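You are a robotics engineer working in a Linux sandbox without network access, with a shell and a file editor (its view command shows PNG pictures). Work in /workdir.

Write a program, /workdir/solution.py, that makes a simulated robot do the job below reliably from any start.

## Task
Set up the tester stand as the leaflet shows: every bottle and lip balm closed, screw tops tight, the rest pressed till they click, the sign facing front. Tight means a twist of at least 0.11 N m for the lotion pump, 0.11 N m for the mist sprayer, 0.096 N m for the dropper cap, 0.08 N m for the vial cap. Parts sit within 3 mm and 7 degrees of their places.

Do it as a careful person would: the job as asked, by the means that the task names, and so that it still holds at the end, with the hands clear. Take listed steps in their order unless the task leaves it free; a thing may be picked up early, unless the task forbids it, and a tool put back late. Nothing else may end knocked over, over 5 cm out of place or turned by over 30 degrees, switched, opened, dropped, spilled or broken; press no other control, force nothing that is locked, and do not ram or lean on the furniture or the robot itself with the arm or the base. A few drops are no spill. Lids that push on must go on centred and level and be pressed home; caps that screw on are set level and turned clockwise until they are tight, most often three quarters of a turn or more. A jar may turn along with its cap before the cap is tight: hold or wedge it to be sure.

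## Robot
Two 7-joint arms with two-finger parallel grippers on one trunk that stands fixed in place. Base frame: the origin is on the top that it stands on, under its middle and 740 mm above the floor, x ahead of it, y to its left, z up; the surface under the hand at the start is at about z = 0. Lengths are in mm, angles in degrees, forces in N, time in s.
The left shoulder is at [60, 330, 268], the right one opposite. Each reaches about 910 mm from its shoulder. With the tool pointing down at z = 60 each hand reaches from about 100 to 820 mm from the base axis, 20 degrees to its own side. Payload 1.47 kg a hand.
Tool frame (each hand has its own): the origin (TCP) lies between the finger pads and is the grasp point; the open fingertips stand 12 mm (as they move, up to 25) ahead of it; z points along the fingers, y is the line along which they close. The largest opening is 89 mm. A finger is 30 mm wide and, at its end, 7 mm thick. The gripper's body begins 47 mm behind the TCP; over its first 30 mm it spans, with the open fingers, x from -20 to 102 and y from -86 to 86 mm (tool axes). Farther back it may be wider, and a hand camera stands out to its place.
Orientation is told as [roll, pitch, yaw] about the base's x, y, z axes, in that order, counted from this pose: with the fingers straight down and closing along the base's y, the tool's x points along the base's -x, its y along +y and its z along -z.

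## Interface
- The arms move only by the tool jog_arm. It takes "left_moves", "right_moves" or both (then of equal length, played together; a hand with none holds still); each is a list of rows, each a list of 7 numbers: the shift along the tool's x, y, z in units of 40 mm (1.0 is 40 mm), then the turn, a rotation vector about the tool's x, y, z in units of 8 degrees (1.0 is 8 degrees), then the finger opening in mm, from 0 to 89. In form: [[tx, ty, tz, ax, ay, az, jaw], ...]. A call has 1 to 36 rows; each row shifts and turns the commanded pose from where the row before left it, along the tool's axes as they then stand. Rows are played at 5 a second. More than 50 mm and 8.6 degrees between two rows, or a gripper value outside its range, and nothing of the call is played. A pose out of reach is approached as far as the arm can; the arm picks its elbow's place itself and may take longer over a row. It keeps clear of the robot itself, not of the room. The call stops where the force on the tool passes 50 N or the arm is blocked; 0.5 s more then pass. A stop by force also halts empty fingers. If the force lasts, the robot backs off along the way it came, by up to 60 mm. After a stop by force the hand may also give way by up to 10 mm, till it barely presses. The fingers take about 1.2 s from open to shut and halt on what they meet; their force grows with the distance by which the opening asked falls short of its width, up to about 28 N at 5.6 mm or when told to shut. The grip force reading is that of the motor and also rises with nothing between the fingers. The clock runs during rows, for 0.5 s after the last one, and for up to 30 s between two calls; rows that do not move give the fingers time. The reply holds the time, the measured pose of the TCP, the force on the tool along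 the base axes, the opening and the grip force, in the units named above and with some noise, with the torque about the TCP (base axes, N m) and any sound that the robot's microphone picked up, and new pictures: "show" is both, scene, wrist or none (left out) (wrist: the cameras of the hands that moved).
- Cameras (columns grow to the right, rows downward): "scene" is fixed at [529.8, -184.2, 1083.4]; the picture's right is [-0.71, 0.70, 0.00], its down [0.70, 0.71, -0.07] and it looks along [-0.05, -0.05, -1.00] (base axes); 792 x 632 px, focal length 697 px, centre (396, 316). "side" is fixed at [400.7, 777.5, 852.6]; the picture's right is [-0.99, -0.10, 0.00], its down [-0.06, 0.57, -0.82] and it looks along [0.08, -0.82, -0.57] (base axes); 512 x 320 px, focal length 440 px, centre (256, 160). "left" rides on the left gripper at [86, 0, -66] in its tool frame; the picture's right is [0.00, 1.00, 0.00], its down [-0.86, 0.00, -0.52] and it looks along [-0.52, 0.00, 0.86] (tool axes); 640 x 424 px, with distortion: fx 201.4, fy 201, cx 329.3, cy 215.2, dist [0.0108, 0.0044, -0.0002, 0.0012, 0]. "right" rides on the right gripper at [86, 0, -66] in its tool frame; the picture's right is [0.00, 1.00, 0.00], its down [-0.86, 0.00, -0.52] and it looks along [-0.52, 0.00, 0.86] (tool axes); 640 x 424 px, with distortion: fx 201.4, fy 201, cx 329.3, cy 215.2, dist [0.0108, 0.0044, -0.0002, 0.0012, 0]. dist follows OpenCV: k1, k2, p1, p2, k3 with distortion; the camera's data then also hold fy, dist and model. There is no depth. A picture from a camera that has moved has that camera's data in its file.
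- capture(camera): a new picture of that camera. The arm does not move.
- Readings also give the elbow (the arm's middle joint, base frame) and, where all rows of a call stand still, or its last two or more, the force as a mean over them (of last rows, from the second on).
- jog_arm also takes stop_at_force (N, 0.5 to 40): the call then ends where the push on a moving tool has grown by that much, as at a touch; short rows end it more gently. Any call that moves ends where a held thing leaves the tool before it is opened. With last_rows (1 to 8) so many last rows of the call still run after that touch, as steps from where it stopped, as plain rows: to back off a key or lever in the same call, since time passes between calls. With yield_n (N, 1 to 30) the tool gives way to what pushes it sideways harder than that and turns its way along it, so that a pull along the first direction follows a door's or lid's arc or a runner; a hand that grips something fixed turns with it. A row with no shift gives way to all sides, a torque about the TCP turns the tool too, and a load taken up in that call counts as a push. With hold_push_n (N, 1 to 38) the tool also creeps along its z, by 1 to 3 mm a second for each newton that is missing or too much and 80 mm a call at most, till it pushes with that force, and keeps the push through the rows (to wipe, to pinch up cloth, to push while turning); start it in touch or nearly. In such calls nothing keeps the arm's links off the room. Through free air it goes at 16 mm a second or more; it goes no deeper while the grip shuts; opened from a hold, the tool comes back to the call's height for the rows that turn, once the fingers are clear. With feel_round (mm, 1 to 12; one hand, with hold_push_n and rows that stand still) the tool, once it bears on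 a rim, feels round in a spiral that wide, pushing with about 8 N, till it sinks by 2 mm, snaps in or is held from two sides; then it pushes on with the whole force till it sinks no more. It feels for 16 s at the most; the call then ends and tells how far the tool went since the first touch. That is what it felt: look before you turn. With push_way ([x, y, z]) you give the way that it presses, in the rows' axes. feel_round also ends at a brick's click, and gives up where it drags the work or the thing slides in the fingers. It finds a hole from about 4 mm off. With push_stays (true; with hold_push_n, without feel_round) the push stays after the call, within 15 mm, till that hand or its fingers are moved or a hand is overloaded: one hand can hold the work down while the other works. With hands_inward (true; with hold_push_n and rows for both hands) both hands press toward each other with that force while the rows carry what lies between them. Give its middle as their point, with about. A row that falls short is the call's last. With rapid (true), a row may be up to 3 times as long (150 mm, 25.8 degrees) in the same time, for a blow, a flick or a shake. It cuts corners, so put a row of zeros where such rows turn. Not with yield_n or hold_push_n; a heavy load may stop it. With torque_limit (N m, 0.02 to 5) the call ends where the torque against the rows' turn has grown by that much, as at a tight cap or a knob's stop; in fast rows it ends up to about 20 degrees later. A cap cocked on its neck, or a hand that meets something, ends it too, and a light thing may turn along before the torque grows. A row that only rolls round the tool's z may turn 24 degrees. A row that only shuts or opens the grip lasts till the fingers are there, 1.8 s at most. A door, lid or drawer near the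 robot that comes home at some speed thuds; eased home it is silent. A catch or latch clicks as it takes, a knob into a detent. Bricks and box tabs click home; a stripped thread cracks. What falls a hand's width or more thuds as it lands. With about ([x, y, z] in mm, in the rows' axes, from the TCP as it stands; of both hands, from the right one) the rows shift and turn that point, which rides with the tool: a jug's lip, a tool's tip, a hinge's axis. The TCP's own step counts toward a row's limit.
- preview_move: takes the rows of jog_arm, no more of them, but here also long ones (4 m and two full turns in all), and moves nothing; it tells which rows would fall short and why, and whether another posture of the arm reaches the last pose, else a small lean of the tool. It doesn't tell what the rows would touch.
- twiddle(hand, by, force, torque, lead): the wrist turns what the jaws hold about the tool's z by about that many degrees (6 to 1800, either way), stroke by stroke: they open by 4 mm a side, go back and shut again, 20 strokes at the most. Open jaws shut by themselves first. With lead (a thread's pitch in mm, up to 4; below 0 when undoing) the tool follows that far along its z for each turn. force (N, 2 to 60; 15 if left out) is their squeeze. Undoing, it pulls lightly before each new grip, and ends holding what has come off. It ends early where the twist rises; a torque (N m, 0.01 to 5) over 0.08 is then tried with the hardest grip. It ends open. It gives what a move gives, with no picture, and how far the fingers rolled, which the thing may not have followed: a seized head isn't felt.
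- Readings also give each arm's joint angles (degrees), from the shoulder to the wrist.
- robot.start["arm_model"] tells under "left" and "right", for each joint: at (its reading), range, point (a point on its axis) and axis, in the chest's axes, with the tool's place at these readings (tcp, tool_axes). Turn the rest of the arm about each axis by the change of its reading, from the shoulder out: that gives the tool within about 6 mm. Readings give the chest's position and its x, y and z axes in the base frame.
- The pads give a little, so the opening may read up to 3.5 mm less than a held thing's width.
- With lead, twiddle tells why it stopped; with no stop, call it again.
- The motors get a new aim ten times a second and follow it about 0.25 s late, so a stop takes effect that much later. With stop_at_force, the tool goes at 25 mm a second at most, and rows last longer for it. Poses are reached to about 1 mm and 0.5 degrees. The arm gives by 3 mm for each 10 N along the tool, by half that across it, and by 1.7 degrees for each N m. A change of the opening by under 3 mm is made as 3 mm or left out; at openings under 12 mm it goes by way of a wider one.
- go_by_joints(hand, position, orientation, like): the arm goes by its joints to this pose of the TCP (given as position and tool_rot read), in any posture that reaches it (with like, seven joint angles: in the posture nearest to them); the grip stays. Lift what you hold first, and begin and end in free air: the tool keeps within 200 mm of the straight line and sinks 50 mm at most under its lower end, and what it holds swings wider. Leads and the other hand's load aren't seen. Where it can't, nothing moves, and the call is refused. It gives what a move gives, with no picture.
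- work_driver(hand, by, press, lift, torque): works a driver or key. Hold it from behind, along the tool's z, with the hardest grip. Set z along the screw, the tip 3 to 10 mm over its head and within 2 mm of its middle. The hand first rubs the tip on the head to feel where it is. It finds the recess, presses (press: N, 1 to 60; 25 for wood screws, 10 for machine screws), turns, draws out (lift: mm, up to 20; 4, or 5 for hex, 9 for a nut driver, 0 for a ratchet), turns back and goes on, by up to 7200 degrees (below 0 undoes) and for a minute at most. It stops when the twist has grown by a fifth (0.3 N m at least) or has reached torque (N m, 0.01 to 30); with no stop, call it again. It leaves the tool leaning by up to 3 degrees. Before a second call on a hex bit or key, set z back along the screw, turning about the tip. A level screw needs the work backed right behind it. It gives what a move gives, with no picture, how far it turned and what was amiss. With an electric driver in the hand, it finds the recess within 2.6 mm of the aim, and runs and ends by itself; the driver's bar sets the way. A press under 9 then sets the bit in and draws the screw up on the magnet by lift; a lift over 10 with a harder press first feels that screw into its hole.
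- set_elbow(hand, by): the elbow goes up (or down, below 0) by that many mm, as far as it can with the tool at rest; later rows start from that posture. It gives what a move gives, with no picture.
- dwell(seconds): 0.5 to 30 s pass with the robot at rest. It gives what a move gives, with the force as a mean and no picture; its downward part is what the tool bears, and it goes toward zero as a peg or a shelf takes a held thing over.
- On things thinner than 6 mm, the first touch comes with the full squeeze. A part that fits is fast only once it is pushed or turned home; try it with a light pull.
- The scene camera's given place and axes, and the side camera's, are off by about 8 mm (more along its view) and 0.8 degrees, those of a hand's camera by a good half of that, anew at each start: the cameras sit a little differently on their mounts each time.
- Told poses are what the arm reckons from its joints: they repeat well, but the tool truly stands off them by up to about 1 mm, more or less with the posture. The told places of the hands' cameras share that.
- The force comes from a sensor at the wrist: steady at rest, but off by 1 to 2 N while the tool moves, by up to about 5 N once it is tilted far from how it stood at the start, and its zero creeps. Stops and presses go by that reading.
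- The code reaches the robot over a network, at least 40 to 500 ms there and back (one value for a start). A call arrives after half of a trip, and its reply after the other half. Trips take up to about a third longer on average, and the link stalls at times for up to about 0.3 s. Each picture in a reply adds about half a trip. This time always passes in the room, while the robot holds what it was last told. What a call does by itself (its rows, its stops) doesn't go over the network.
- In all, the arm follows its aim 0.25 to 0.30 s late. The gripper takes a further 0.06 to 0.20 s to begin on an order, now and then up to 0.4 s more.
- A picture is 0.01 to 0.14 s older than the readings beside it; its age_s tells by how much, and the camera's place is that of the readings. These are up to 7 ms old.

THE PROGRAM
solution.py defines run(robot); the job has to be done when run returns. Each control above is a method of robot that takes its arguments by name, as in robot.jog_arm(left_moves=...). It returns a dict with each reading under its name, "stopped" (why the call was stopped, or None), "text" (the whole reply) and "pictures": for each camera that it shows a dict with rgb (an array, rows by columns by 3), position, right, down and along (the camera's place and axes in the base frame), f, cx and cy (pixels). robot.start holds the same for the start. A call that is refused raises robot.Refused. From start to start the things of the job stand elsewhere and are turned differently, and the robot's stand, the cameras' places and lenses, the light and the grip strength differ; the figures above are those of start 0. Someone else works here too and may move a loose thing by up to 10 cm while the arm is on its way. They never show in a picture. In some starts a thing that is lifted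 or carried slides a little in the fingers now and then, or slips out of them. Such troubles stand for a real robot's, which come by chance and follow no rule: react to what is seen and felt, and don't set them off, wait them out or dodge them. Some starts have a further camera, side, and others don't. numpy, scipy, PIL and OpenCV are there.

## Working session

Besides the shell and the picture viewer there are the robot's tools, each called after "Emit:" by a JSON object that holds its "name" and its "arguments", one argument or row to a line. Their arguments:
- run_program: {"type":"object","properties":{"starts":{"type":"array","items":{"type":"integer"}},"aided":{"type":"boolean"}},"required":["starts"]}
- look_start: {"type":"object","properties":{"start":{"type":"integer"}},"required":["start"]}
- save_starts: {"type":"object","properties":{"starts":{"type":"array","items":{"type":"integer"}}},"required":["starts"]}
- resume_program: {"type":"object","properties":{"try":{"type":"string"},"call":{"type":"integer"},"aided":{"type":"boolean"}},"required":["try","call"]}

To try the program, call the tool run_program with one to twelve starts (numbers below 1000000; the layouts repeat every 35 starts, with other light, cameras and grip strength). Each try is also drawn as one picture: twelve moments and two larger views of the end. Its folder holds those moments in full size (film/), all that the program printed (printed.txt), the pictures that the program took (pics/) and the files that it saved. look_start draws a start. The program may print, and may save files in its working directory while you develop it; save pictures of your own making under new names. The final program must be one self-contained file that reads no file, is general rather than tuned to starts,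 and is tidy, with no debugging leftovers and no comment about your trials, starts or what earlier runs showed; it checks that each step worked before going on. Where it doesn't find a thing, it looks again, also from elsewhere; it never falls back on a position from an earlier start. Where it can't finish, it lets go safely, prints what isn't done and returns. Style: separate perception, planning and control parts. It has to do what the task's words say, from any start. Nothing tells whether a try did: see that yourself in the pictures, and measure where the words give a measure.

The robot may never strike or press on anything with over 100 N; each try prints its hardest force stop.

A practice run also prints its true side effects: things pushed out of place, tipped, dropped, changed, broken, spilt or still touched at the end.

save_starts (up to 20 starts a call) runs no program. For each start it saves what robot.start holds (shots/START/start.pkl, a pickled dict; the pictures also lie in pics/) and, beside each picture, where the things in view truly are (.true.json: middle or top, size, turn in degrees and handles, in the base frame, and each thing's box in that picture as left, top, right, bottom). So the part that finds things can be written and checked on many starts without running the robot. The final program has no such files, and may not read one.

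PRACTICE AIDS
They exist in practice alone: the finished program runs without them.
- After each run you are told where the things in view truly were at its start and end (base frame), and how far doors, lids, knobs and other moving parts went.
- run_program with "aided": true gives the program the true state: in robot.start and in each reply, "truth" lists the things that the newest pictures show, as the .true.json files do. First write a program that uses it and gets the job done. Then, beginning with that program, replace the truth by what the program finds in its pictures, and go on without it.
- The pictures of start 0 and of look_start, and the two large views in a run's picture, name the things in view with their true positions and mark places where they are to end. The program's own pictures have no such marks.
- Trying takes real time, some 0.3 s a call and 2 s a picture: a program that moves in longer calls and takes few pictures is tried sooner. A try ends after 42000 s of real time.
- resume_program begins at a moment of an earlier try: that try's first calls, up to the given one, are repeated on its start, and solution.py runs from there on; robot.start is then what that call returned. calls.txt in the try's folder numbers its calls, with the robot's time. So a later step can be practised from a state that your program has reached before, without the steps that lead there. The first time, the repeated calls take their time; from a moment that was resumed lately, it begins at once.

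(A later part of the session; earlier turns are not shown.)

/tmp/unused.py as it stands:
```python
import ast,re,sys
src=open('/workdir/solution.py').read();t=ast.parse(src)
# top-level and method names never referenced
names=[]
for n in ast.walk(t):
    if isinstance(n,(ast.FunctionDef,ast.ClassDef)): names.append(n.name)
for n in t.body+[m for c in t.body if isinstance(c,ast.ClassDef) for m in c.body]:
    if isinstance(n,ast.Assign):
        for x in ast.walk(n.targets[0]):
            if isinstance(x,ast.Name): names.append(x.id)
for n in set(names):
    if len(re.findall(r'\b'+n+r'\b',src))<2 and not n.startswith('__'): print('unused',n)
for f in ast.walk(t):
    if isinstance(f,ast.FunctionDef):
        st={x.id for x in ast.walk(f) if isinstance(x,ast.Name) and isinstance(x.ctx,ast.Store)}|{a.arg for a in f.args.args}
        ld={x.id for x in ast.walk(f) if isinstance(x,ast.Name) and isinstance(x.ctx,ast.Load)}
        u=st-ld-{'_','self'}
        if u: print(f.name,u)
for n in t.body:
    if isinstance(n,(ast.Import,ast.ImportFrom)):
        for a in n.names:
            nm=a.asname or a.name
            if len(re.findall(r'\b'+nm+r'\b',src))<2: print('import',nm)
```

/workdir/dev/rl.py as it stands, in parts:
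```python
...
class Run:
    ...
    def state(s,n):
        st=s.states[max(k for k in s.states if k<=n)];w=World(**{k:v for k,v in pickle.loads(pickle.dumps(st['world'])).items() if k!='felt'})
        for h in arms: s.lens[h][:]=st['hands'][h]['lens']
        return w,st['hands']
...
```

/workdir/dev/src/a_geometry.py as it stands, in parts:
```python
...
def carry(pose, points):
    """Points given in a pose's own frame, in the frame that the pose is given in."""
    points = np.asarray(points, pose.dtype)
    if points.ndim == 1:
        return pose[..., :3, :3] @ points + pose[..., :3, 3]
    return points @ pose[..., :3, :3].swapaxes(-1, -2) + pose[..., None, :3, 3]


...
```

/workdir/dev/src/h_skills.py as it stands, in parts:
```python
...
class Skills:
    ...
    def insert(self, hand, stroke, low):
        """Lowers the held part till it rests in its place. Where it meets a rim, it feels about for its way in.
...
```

Emit:
{"name": "run_program", "arguments": {
  "starts": [65,42]
}}

```text
start 65: the program ran to its end; ended at 2274 s after 1276 calls; force stops 0; side effects: none; picture: runs/042_start65/film.png
truly, at the start (base frame, mm): lotion bottle middle [601.0, -543.0, 53.0], turned -142.0 degrees; mist bottle middle [670.0, -587.0, 48.0], turned -102.0 degrees; serum bottle middle [747.0, -679.0, 14.0], turned 45.0 degrees; scent vial middle [618.0, -229.0, 40.0], turned 18.0 degrees; lip balm tube middle [706.0, -363.0, 38.0], turned -53.0 degrees; lip balm tube middle [726.0, -334.0, 38.0], turned 99.0 degrees; lip balm tube middle [649.0, -294.0, 38.0], turned -104.0 degrees; lip balm tube middle [721.0, -397.0, 38.0], turned 178.0 degrees; header sign middle [431.0, -417.0, 63.0], turned 135.0 degrees; lotion pump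 middle [166.0, -173.0, 14.0], turned -29.0 degrees; wide clear cover middle [287.0, -283.0, 22.0], turned 149.0 degrees; mist sprayer middle [274.0, -218.0, 60.0], turned 135.0 degrees; slim clear cover middle [231.0, -78.0, 14.0], turned 154.0 degrees; dropper cap middle [295.0, -1.0, 11.0], turned 89.0 degrees; roller insert middle [386.0, -117.0, 15.0], turned -73.0 degrees; vial cap middle [382.0, -52.0, 19.0], turned 96.0 degrees
truly, at the end (base frame, mm): lotion bottle middle [569.0, -408.0, 79.0], turned -133.0 degrees; mist bottle middle [521.0, -361.0, 74.0], turned -72.0 degrees; serum bottle middle [476.0, -315.0, 66.0], turned -101.0 degrees; scent vial middle [435.0, -275.0, 66.0], turned -12.0 degrees; lip balm tube middle [611.0, -365.0, 46.0], turned 116.0 degrees; lip balm tube middle [569.0, -323.0, 46.0], turned 38.0 degrees; lip balm tube middle [526.0, -280.0, 46.0], turned -105.0 degrees; lip balm tube middle [484.0, -238.0, 46.0], turned 153.0 degrees; header sign middle [475.0, -375.0, 89.0], turned 135.0 degrees; lotion pump middle [569.0, -408.0, 97.0], turned 137.0 degrees; wide clear cover middle [569.0, -408.0, 141.0], turned 112.0 degrees; mist sprayer middle [521.0, -361.0, 92.0], turned 153.0 degrees; slim clear cover middle [521.0, -361.0, 131.0], turned -123.0 degrees; dropper cap middle [476.0, -315.0, 85.0], turned 59.0 degrees; vial cap middle [435.0, -275.0, 101.0], turned 49.0 degrees; balm cap middle [611.0, -365.0, 71.0], turned 55.0 degrees
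Trouble: no way is found to bring the yellow cap to its place.
Trouble: no way is found to bring the yellow cap to its place.
Trouble: the right arm was stopped on its way (stopped (right hand): the held thing left the tool; the commanded pose is now the measured one).
Putting down: the purple cap slipped out of the fingers.
The stand is set up.
CPU 362 WALL 3575 calls 1276

start 42: the program ran to its end; ended at 1870 s after 1049 calls; force stops 0; side effects: none; picture: runs/042_start42/film.png
truly, at the start (base frame, mm): lotion bottle middle [575.0, -507.0, 53.0], turned -43.0 degrees; mist bottle middle [640.0, -576.0, 48.0], turned 135.0 degrees; serum bottle middle [702.0, -653.0, 40.0], turned 178.0 degrees; scent vial middle [756.0, -402.0, 40.0], turned 96.0 degrees; lip balm tube middle [712.0, -333.0, 38.0], turned -75.0 degrees; lip balm tube middle [453.0, -177.0, 38.0], turned 161.0 degrees; lip balm tube middle [825.0, -472.0, 38.0], turned 19.0 degrees; lip balm tube middle [776.0, -546.0, 38.0], turned -160.0 degrees; header sign middle [432.0, -417.0, 63.0], turned 135.0 degrees; lotion pump middle [395.0, -221.0, 22.0], turned -111.0 degrees; wide clear cover middle [354.0, 11.0, 22.0], turned 140.0 degrees; mist sprayer middle [274.0, -218.0, 60.0], turned 135.0 degrees; slim clear cover middle [294.0, -254.0, 19.0], turned -29.0 degrees; dropper cap middle [203.0, -245.0, 12.0], turned 176.0 degrees; roller insert middle [261.0, -318.0, 8.0], turned -116.0 degrees; vial cap middle [254.0, -135.0, 19.0], turned 150.0 degrees
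truly, at the end (base frame, mm): lotion bottle middle [571.0, -410.0, 79.0], turned -67.0 degrees; mist bottle middle [523.0, -361.0, 74.0], turned 176.0 degrees; serum bottle middle [477.0, -316.0, 66.0], turned 174.0 degrees; scent vial middle [436.0, -275.0, 66.0], turned 105.0 degrees; lip balm tube middle [612.0, -365.0, 46.0], turned -115.0 degrees; lip balm tube middle [569.0, -323.0, 46.0], turned 82.0 degrees; lip balm tube middle [527.0, -281.0, 46.0], turned -121.0 degrees; lip balm tube middle [485.0, -238.0, 46.0], turned -90.0 degrees; header sign middle [475.0, -376.0, 89.0], turned 135.0 degrees; lotion pump middle [571.0, -410.0, 97.0], turned 39.0 degrees; wide clear cover middle [571.0, -410.0, 141.0], turned 59.0 degrees; mist sprayer middle [523.0, -361.0, 92.0], turned -174.0 degrees; slim clear cover middle [523.0, -361.0, 131.0], turned 67.0 degrees; dropper cap middle [477.0, -316.0, 85.0], turned 43.0 degrees; roller insert middle [436.0, -275.0, 101.0], turned 159.0 degrees; vial cap middle [436.0, -275.0, 101.0], turned 134.0 degrees
Trouble: no way is found to bring the slim cover to its place.
The stand is set up.
CPU 258 WALL 3148 calls 1049
```

```bash
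cd /workdir/runs; awk '/STEP yellow cap/{f=1} /STEP green cap/{f=0} f' 042_start65/out.txt | grep -v "pic right\|go_by_j" | cut -c1-170 | head -70; echo; awk '/STEP slim cover/{f=1} /STEP vial cap/{f=0} f' 042_start42/out.txt | grep -v "pic right\|go_by_j" | cut -c1-170 | head -40
```

```text
STEP yellow cap
#843 1445s R jog1  p[610.4,-365.7,199.6] r[0,-0,-130] F[0.5,0.2,0.1] M[-0.030,0.090,-0.010] w56.1 g0 
LOCATE yellow cap set() [199.3  79.3  17.9] [0.8 0.2 0. ] h-53 t0
Trouble: no way is found to bring the yellow cap to its place.
STEP yellow cap
LOCATE yellow cap set() [199.3  79.2  17.6] [ 0.1  0.  -0.3] h-9 t0
#866 1500s R jog1  p[529.3,-487.9,319.4] r[-0,10,-90] F[0.4,0.1,0.1] M[-0.010,0.060,0.010] w0.0 g20 
#868 1509s R jog31 {'stop_at_force': 4.0} p[351.6,-237.4,47.9] r[0,-14,-145] F[0.7,0.1,0.3] M[0.000,0.100,-0.010] w0.0 g20 
#869 1510s R jog4 {'stop_at_force': 4.0} p[352.7,-236.6,35.3] r[0,-14,-144] F[0.6,0.0,0.1] M[0.000,0.090,-0.010] w0.0 g20 
#870 1514s R jog13 {'stop_at_force': 5.0} p[329.0,-233.0,35.8] r[0,-14,-144] F[0.8,0.0,0.0] M[0.010,0.120,-0.020] w0.0 g20 
NUDGE yellow cap 19.9 of 20 None
#871 1515s R jog3  p[332.4,-234.1,35.6] r[0,-14,-144] F[0.5,0.2,0.0] M[-0.030,0.080,-0.010] w0.0 g20 
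#872 1516s R jog4  p[332.8,-233.6,143.8] r[0,-14,-144] F[0.8,0.3,-0.2] M[-0.050,0.130,-0.010] w0.0 g20 
#873 1518s R jog1  p[332.8,-233.5,143.5] r[0,-14,-144] F[0.8,0.0,-0.2] M[0.000,0.130,-0.020] w56.1 g0 
LOCATE yellow cap set() [205.   91.5  17.6] [ 6.9 -7.9  0. ] h-105 t0
#884 1549s R jog1  p[529.4,-486.8,319.3] r[0,10,-90] F[0.5,0.3,0.1] M[-0.040,0.080,0.010] w0.0 g22 
#888 1561s R jog31 {'stop_at_force': 4.0} p[290.8,-283.1,47.4] r[-0,-14,45] F[0.3,0.0,0.1] M[-0.010,0.060,0.010] w0.0 g22 
#889 1562s R jog3 {'stop_at_force': 4.0} p[290.5,-283.2,35.6] r[0,-14,45] F[0.5,0.1,0.2] M[-0.020,0.080,0.010] w0.0 g23 
#890 1564s R jog6 {'stop_at_force': 5.0} p[289.9,-272.0,35.9] r[0,-14,45] F[0.5,-0.2,0.0] M[0.030,0.080,0.020] w0.0 g23 
NUDGE yellow cap 7.7 of 8 None
#891 1565s R jog2  p[290.4,-275.7,36.0] r[0,-14,45] F[0.4,0.1,0.0] M[-0.010,0.070,0.010] w0.0 g22 
#892 1567s R jog4  p[289.3,-275.8,143.5] r[0,-14,45] F[0.7,0.0,-0.2] M[0.010,0.100,0.020] w0.0 g22 
#893 1568s R jog1  p[289.6,-275.8,143.3] r[0,-14,45] F[0.5,0.4,-0.1] M[-0.050,0.080,0.000] w55.5 g0 
#899 1576s R jog3  p[333.1,-215.4,124.1] r[0,31,45] F[0.4,0.1,-0.2] M[-0.030,0.070,-0.020] w55.5 g0 
LOCATE yellow cap set() [205.7  88.3  17.8] [ 1.8 -4.9  0.2] h-101 t0
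#906 1617s R jog1  p[529.1,-487.3,319.9] r[0,10,-90] F[0.3,0.4,0.0] M[-0.050,0.040,0.010] w0.0 g21 
#908 1627s R jog31 {'stop_at_force': 4.0} p[339.6,-228.9,47.7] r[0,-21,-131] F[0.6,0.3,0.4] M[-0.020,0.070,-0.010] w0.0 g21 
#909 1628s R jog3 {'stop_at_force': 4.0} p[339.6,-229.3,36.1] r[-0,-21,-130] F[0.3,0.4,0.2] M[-0.040,0.040,0.000] w0.0 g21 
#910 1630s R jog9 {'stop_at_force': 5.0} p[322.7,-230.5,36.7] r[0,-21,-130] F[0.1,-0.1,0.0] M[0.020,0.030,-0.010] w0.0 g21 
NUDGE yellow cap 12.8 of 12 None
#911 1632s R jog3  p[326.6,-229.6,36.7] r[0,-21,-130] F[0.5,0.5,0.0] M[-0.070,0.060,0.000] w0.0 g21 
#912 1633s R jog4  p[327.2,-229.9,144.0] r[0,-21,-130] F[0.6,0.4,0.0] M[-0.050,0.080,-0.020] w0.0 g20 
#913 1635s R jog1  p[327.4,-230.0,143.9] r[0,-21,-130] F[0.2,0.3,0.1] M[-0.020,0.020,0.000] w56.4 g0 
LOCATE yellow cap set() [208.1  96.7  17.6] [ 5.1 -3.3 -0.2] h-59 t0
LOCATE green cap set() [245.6 133.4  17.6] [ 1.   0.4 -0.3] h-60 t0
PLAN green cap 19.8 right span17 [12.1  0.  28.4] (-265, -10, 35, 10.6) (-125, -10, 35, 1.3)
#938 1682s R jog1  p[275.4,-202.5,99.7] r[-0,43,60] F[0.7,0.4,0.1] M[-0.020,0.070,-0.040] w35.1 g0 
#939 1683s R jog1  p[275.1,-201.8,130.1] r[-0,43,60] F[0.8,0.1,0.0] M[0.000,0.090,-0.060] w35.1 g0 
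SIGHT green cap 0.96 0.96 n57 d0.48 [ 0.5 -0.1 -0. ]
#945 1693s R jog3 {'stop_at_force': 10.0} p[252.8,-246.8,65.6] r[0,-10,50] F[0.6,0.0,0.3] M[-0.010,0.070,0.020] w35.1 g0 
SIGHT green cap 0.90 0.85 n81 d0.47 [-0.1  0.2  0. ]
#947 1695s R jog5 {'stop_at_force': 4.0} p[252.4,-247.2,49.6] r[0,-10,50] F[0.4,0.4,0.1] M[-0.050,0.060,0.010] w35.1 g0 
#948 1696s R jog4 {'stop_at_force': 4.0} p[251.8,-247.1,37.6] r[-0,-10,50] F[0.4,0.3,0.1] M[-0.040,0.060,0.000] w35.1 g0 
#949 1698s R jog1  p[251.8,-247.1,37.7] r[-0,-10,50] F[0.3,0.1,0.2] M[-0.020,0.050,0.000] w17.7 g28 
#950 1699s R jog4  p[252.0,-246.9,133.6] r[-0,-10,50] F[0.6,0.3,-0.1] M[-0.040,0.090,0.010] w17.7 g28 
HOLD 0.85 n62 d0.63 [ 0.   0.3 -0.1] 0.1
HOLD 1.00 n58 d0.36 [-0.2 -0.9 -0.9] 0.0
#960 1711s R jog9 {'stop_at_force': 4.0} p[350.3,-188.7,44.2] r[0,-10,-170] F[0.6,0.4,0.2] M[-0.050,0.090,0.020] w17.7 g28 
#961 1714s R jog15 {'stop_at_force': 3.0} p[350.2,-188.5,37.6] r[-0,-10,-170] F[0.4,0.4,0.7] M[-0.040,0.080,0.020] w17.7 g28 STOP13 touch
#962 1715s R jog1  p[350.2,-188.5,37.6] r[-0,-10,-170] F[0.7,0.3,0.4] M[-0.040,0.090,0.020] w34.8 g0 
#963 1716s R jog2  p[350.9,-188.1,87.4] r[-0,-10,-170] F[0.5,0.3,0.1] M[-0.030,0.070,0.010] w34.8 g0 
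#964 1718s R jog1  p[350.9,-188.2,87.1] r[-0,-10,-170] F[0.6,0.3,-0.1] M[-0.040,0.100,0.010] w55.5 g0 
LOCATE yellow cap set() [207.9  96.6  17.9] [ 0.2 -0.   0.3] h-76 t0
#979 1772s R jog1  p[529.4,-487.2,319.7] r[0,10,-45] F[0.3,0.5,0.2] M[-0.070,0.050,0.020] w0.0 g23 
#984 1786s R jog31 {'stop_at_force': 4.0} p[287.0,-284.2,47.3] r[0,-14,44] F[0.3,0.4,0.1] M[-0.060,0.050,0.010] w0.0 g23 
#985 1787s R jog3 {'stop_at_force': 4.0} p[286.6,-284.7,35.9] r[-0,-14,44] F[0.4,0.2,0.0] M[-0.030,0.070,0.010] w0.0 g23 
#986 1789s R jog6 {'stop_at_force': 5.0} p[287.0,-272.4,35.6] r[-0,-14,44] F[0.2,0.3,0.1] M[-0.040,0.040,0.000] w0.0 g23 
NUDGE yellow cap 8.5 of 8 None
#987 1790s R jog3  p[287.1,-276.5,35.8] r[-0,-14,44] F[0.5,0.4,0.1] M[-0.070,0.080,0.000] w0.0 g23 
#988 1791s R jog4  p[286.8,-277.4,143.2] r[-0,-14,44] F[0.5,0.6,0.3] M[-0.070,0.100,0.000] w0.0 g23 
#989 1793s R jog1  p[286.8,-277.4,143.1] r[0,-14,44] F[0.3,0.3,0.0] M[-0.050,0.050,0.010] w56.1 g0 
LOCATE yellow cap set() [210.5  91.   17.6] [ 1.9 -2.7 -0.3] h-123 t0
Trouble: no way is found to bring the yellow cap to its place.
STEP yellow cap
LOCATE yellow cap set() [210.7  91.1  17.6] [-0.1  0.1 -0.1] h-121 t0
#1009 1840s R jog1  p[452.0,-452.0,299.5] r[0,10,-90] F[0.3,0.5,0.0] M[-0.070,0.050,0.020] w0.0 g23 
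#1012 1850s R jog31 {'stop_at_force': 4.0} p[333.3,-233.1,48.1] r[-0,-14,-136] F[0.4,0.3,0.4] M[-0.030,0.060,0.000] w0.0 g22 
#1013 1852s R jog4 {'stop_at_force': 4.0} p[334.5,-232.4,35.7] r[-0,-14,-136] F[0.3,0.3,0.2] M[-0.030,0.040,0.020] w0.0 g23 
#1014 1854s R jog7 {'stop_at_force': 5.0} p[322.4,-232.9,35.6] r[-0,-14,-136] F[0.6,0.3,0.1] M[-0.030,0.100,0.000] w0.0 g22 
NUDGE yellow cap 8.0 of 8 None

STEP slim cover
#532 975s R jog1  p[570.5,-410.7,229.3] r[-0,-0,-180] F[-0.7,0.1,0.0] M[0.000,-0.100,-0.010] w55.7 g0 
LOCATE slim cover set() [211.6 103.1  18.8] [-0.2 -1.5 -0.2] h157 t90
Trouble: no way is found to bring the slim cover to its place.
STEP slim cover
LOCATE slim cover set() [211.4 103.4  18.8] [ 0.  -0.3 -0. ] h157 t90
PLAN slim cover 24.1 left span22 [-19.5  -0.   20.5] (22, 0, 30, 16.0) (-90, 0, 40, 1.6)
#560 1079s L jog1  p[383.1,333.3,250.2] r[-0,10,90] F[0.0,0.5,-0.2] M[-0.090,0.000,0.010] w30.1 g0 
#563 pic left
SIGHT slim cover 0.89 0.91 n66 d0.45 [ 0.9  0.9 -0. ]
#564 1088s L jog3 {'stop_at_force': 10.0} p[287.8,-255.3,66.9] r[0,0,-22] F[-0.1,0.8,-0.3] M[-0.120,0.000,0.010] w30.1 g0 
#565 pic left
SIGHT slim cover 0.93 0.97 n96 d0.43 [0.2 0.  0.1]
#566 1090s L jog5 {'stop_at_force': 4.0} p[289.1,-253.5,51.4] r[0,-0,-22] F[0.1,0.4,0.0] M[-0.070,0.020,0.010] w30.1 g0 
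#567 1091s L jog4 {'stop_at_force': 4.0} p[289.2,-253.7,38.8] r[-0,0,-23] F[0.1,0.5,0.0] M[-0.080,0.020,0.010] w30.1 g0 
#568 1093s L jog1  p[289.2,-253.7,38.7] r[-0,0,-23] F[0.0,0.4,0.0] M[-0.060,0.010,0.010] w21.1 g29 
#569 1094s L jog4  p[289.8,-253.6,148.7] r[-0,0,-23] F[0.1,0.6,-0.3] M[-0.090,0.010,0.000] w21.1 g28 
#570 pic left
HOLD 0.92 n62 d0.74 [-0.   0.  -0.1] 0.1
#574 pic left
HOLD 0.94 n66 d0.41 [0.3 0.9 0. ] 0.0
#575 1105s L jog9 {'stop_at_force': 4.0} p[360.6,-184.0,46.6] r[0,0,-135] F[0.0,0.6,-0.1] M[-0.090,0.000,0.000] w21.1 g28 
#576 1108s L jog18 {'stop_at_force': 3.0} p[361.9,-183.6,38.8] r[-0,0,-135] F[0.3,0.6,0.4] M[-0.100,0.040,0.010] w21.1 g28 STOP15 touch
#577 1110s L jog1  p[361.9,-183.6,38.7] r[-0,0,-135] F[0.2,0.8,-0.1] M[-0.120,0.030,0.010] w40.3 g0 
#578 1111s L jog2  p[361.5,-182.8,88.8] r[-0,0,-135] F[0.1,0.7,-0.4] M[-0.110,0.020,0.010] w40.3 g0 
LOCATE slim cover set() [214.9   8.9  18.8] [-0.3  0.5 -0.2] h43 t90
PLAN slim cover 5.4 right span22 [-20.9   0.   21.6] (-92, -5, 40, 1.2) (-240, 85, 40, 1.9)
#590 1132s R jog1  p[356.3,-187.9,81.8] r[0,-5,-165] F[-0.4,0.1,-0.3] M[-0.010,-0.070,0.000] w39.7 g0 
SIGHT slim cover 0.71 0.74 n87 d0.51 [-0.3 -0.3 -0. ]
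#593 1136s R jog1 {'stop_at_force': 10.0} p[364.5,-181.7,66.3] r[-0,-5,-136] F[-0.6,0.3,-0.3] M[-0.050,-0.080,0.000] w39.7 g0 
SIGHT slim cover 0.84 0.94 n98 d0.50 [ 0.   0.2 -0. ]
#595 1138s R jog5 {'stop_at_force': 4.0} p[364.5,-181.6,50.5] r[-0,-5,-136] F[-0.3,0.2,0.1] M[-0.010,-0.070,0.000] w39.7 g0 
#596 1139s R jog4 {'stop_at_force': 4.0} p[364.4,-181.1,38.3] r[0,-5,-135] F[-0.5,0.1,0.0] M[-0.010,-0.080,0.000] w39.7 g0 
#597 1141s R jog1  p[364.5,-181.1,38.4] r[0,-5,-135] F[-0.4,0.2,0.3] M[-0.030,-0.090,0.000] w21.1 g28 
#598 1142s R jog2  p[364.5,-181.5,88.2] r[0,-5,-135] F[-0.5,0.3,-0.3] M[-0.040,-0.090,0.000] w21.1 g27 
HOLD 0.88 n68 d0.74 [-0.2  0.5 -0.2] 0.3
HOLD 0.91 n66 d0.45 [-0.5 -0.8 -0. ] 0.0
#604 1150s R jog1 {'stop_at_force': 10.0} p[521.4,-359.9,206.7] r[0,85,75] F[-0.3,1.9,-1.0] M[-0.110,0.040,0.110] w21.1 g28 
#606 1152s R jog2 {'stop_at_force': 10.0} p[521.7,-359.6,174.4] r[-3,85,72] F[-0.5,1.6,-1.1] M[-0.110,0.040,0.130] w21.1 g28 
HOLD 0.92 n131 d0.44 [ 0.5 -0.1  0.1] 0.2
```

View /workdir/runs/042_start65/film.png

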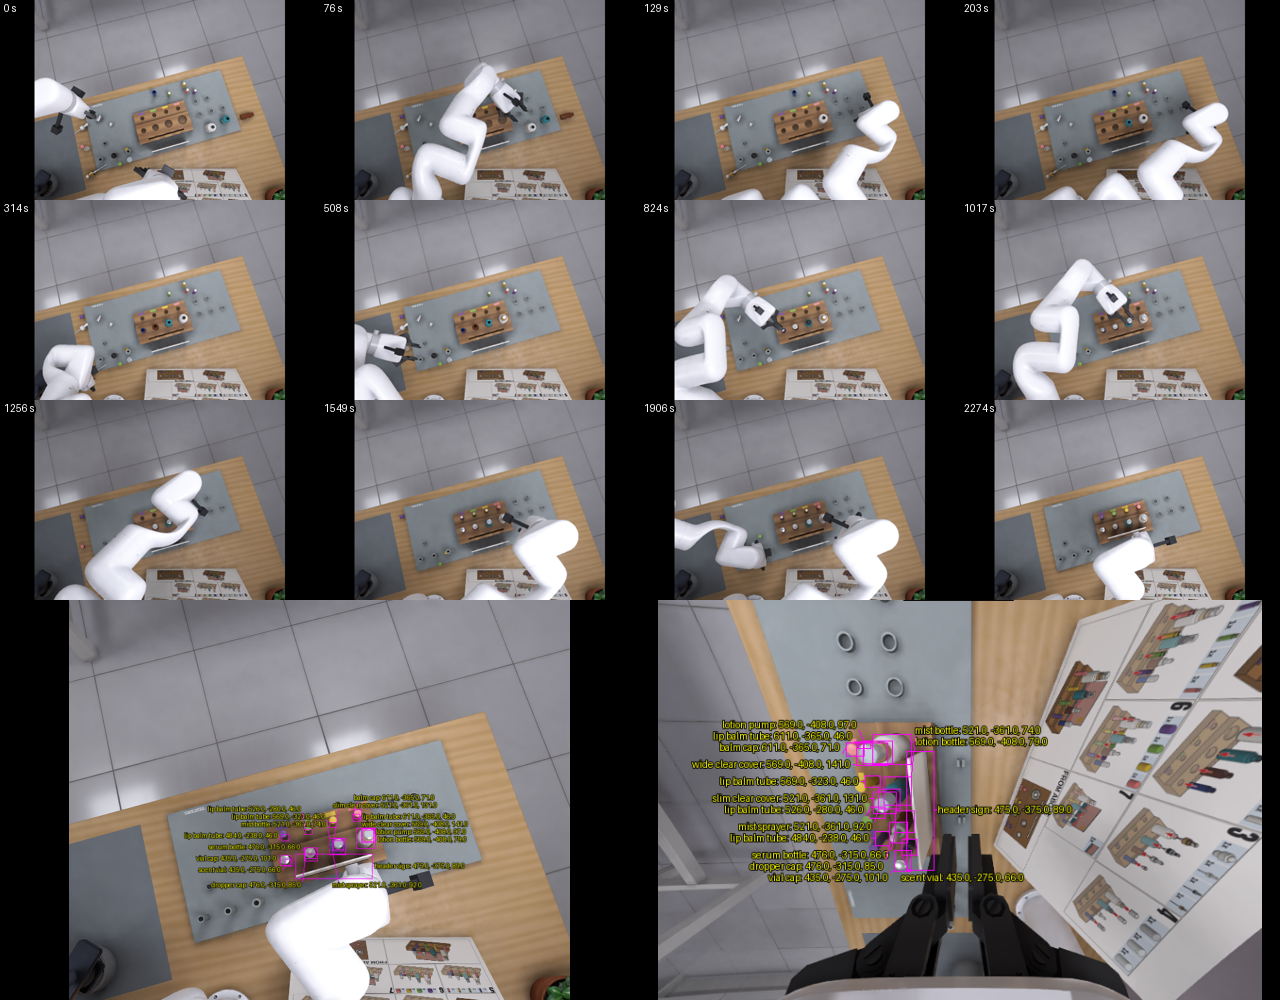

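```bash
cd /workdir/runs; awk '/STEP yellow cap/{f=1} /STEP green cap/{f=0} f' 042_start65/out.txt | grep -v "pic \|go_by_j" | cut -c1-150 | sed -n 70,100p | grep -v "jog1 "; python - <<'EOF'
import sys;sys.path.insert(0,'/workdir/dev')
import os;os.chdir('/workdir/dev')
from rl import *
r=Run('042_start65');w,_=r.state(860);inv=np.linalg.inv(w.stand)
for p in ([352.7,-236.6,35.3],[329.0,-233.0,35.8],[290.5,-283.2,35.6],[289.9,-272.0,35.9],[339.6,-229.3,36.1],[322.7,-230.5,36.7]): print(carry(inv,np.array(p)))
EOF
```

```text
NUDGE yellow cap 8.0 of 8 None
#1015 1855s R jog3  p[326.2,-232.1,35.3] r[-0,-14,-136] F[0.4,0.4,0.0] M[-0.050,0.060,0.000] w0.0 g23 
#1016 1857s R jog4  p[325.9,-232.4,143.6] r[0,-14,-136] F[0.5,0.4,-0.1] M[-0.050,0.080,0.000] w0.0 g22 
LOCATE yellow cap set() [212.1  96.   17.6] [ 3.5 -2.7  0.1] h-94 t0
PLAN yellow cap 21.5 left span17 [-9.   0.  31.5] (0, 0, 35, 13.1) (15, 0, 35, 0.4)
SIGHT yellow cap 0.94 0.94 n36 d0.49 [ 0.7  1.4 -0. ]
#1035 1904s L jog3 {'stop_at_force': 10.0} p[291.3,-242.2,66.5] r[0,0,-45] F[-1.0,0.7,-0.3] M[-0.100,-0.140,0.000] w34.8 g0 
SIGHT yellow cap 0.84 0.67 n21 d0.50 [-0.2  0.  -0. ]
#1037 1906s L jog5 {'stop_at_force': 4.0} p[292.0,-241.8,51.5] r[0,0,-45] F[-0.9,0.5,-0.3] M[-0.060,-0.130,-0.010] w34.8 g0 
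#1038 1907s L jog4 {'stop_at_force': 4.0} p[291.7,-241.8,39.3] r[-0,-0,-45] F[-1.0,0.3,-0.3] M[-0.030,-0.150,0.000] w34.8 g0 
#1040 1910s L jog4  p[291.5,-241.2,147.4] r[-0,-0,-45] F[-1.1,0.6,-0.5] M[-0.080,-0.170,-0.010] w17.1 g28 
HOLD 0.85 n52 d0.56 [ 0.1 -0.4 -2.2] 0.2
HOLD 1.00 n51 d0.55 [0.1 0.3 1.8] 2.4
#1044 1914s L jog9 {'stop_at_force': 4.0} p[380.2,-107.8,46.6] r[0,-3,-30] F[-1.1,0.4,-0.2] M[-0.050,-0.170,0.000] w17.1 g28 
#1045 1918s L jog17 {'stop_at_force': 3.0} p[379.7,-108.9,39.1] r[0,-3,-30] F[-0.9,0.5,0.0] M[-0.060,-0.150,0.000] w17.1 g28 STOP15 touch
#1047 1920s L jog2  p[380.2,-108.4,89.6] r[0,-4,-30] F[-1.0,0.4,-0.4] M[-0.050,-0.160,-0.010] w34.5 g0 
LOCATE yellow cap set() [242.5 -64.   17.6] [ 0.6 -1.  -0.7] h20 t0
PLAN yellow cap 3.2 right span17 [-0.  -0.  28.5] (-60, 0, 35, 0.6) (-95, 0, 35, 0.8)
SIGHT yellow cap 0.92 0.94 n65 d0.50 [-0.3 -0.1  0. ]
SIGHT yellow cap 0.88 0.79 n75 d0.50 [-0.1 -0.1  0. ]
#1063 1942s R jog5 {'stop_at_force': 4.0} p[388.8,-115.4,47.1] r[0,0,-105] F[0.4,0.2,0.2] M[-0.020,0.060,0.000] w34.5 g0 
#1064 1944s R jog3 {'stop_at_force': 4.0} p[388.3,-114.7,36.7] r[-0,-0,-105] F[0.3,0.2,0.0] M[-0.030,0.050,0.010] w34.5 g0 
#1066 1946s R jog2  p[387.9,-115.2,86.0] r[-0,-0,-105] F[0.2,0.1,-0.3] M[-0.010,0.030,0.000] w17.7 g28 
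HOLD 0.92 n71 d0.62 [ 0.1 -0.6  0. ] 0.1
[182.1  47.7  35.9]
[201.5  61.9  36.4]
[193.2 124.7  36.2]
[201.6 117.2  36.5]
[196.6  51.8  36.7]
[207.7  64.6  37.3]
```

```bash
cd /workdir/dev; pgrep -fa "python" | grep -v versions.py; cp -r src old/src_042; python build.py final; awk 'length>120' /workdir/solution.py | wc -l; python /tmp/unused.py; grep -c "DEBUG\|harness\|open(" /workdir/solution.py; python -c "
import runpy;g=runpy.run_path('/workdir/solution.py');print(g['run'])"; sed -n 1,40p /workdir/solution.py; df -h /workdir | tail -1; free -m | head -2
```

```text
3390 lines
0
0
<function run at 0x7fe04664c900>
"""Sets up the tester stand with a two-armed robot.

The file has five parts: models (geometry, robot, things), perception, planning, control and the job itself.
Lengths are in mm, angles in degrees, poses are 4 x 4 matrices in the robot's base frame.
"""
from copy import copy
from dataclasses import dataclass, field, replace
from functools import cached_property, lru_cache, partial

import cv2
import numpy as np
from scipy.optimize import linear_sum_assignment
from scipy.spatial.transform import Rotation

# ======================================================================================================================
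# MODELS: geometry
# ======================================================================================================================

UP = np.array([0.0, 0.0, 1.0])


class Trouble(Exception):
    """A step did not work out; the message says what was found."""


def unit(v):
    v = np.asarray(v, float)
    return v / np.maximum(np.linalg.norm(v, axis=-1, keepdims=True), 1e-9)


def turn(axis, degrees):
    """Rotation matrices about the x (0), y (1) or z (2) axis."""
    angle = np.radians(degrees)
    i, j = (axis + 1) % 3, (axis + 2) % 3
    m = np.zeros(np.shape(angle) + (3, 3))
    m[..., axis, axis] = 1
    m[..., i, i] = m[..., j, j] = np.cos(angle)
    m[..., j, i] = np.sin(angle)
    m[..., i, j] = -m[..., j, i]
    return m
/dev/vda        252G   12G   70G  15% /
               total        used        free      shared  buff/cache   available
Mem:            3984         379        3464          13         409        3605
```

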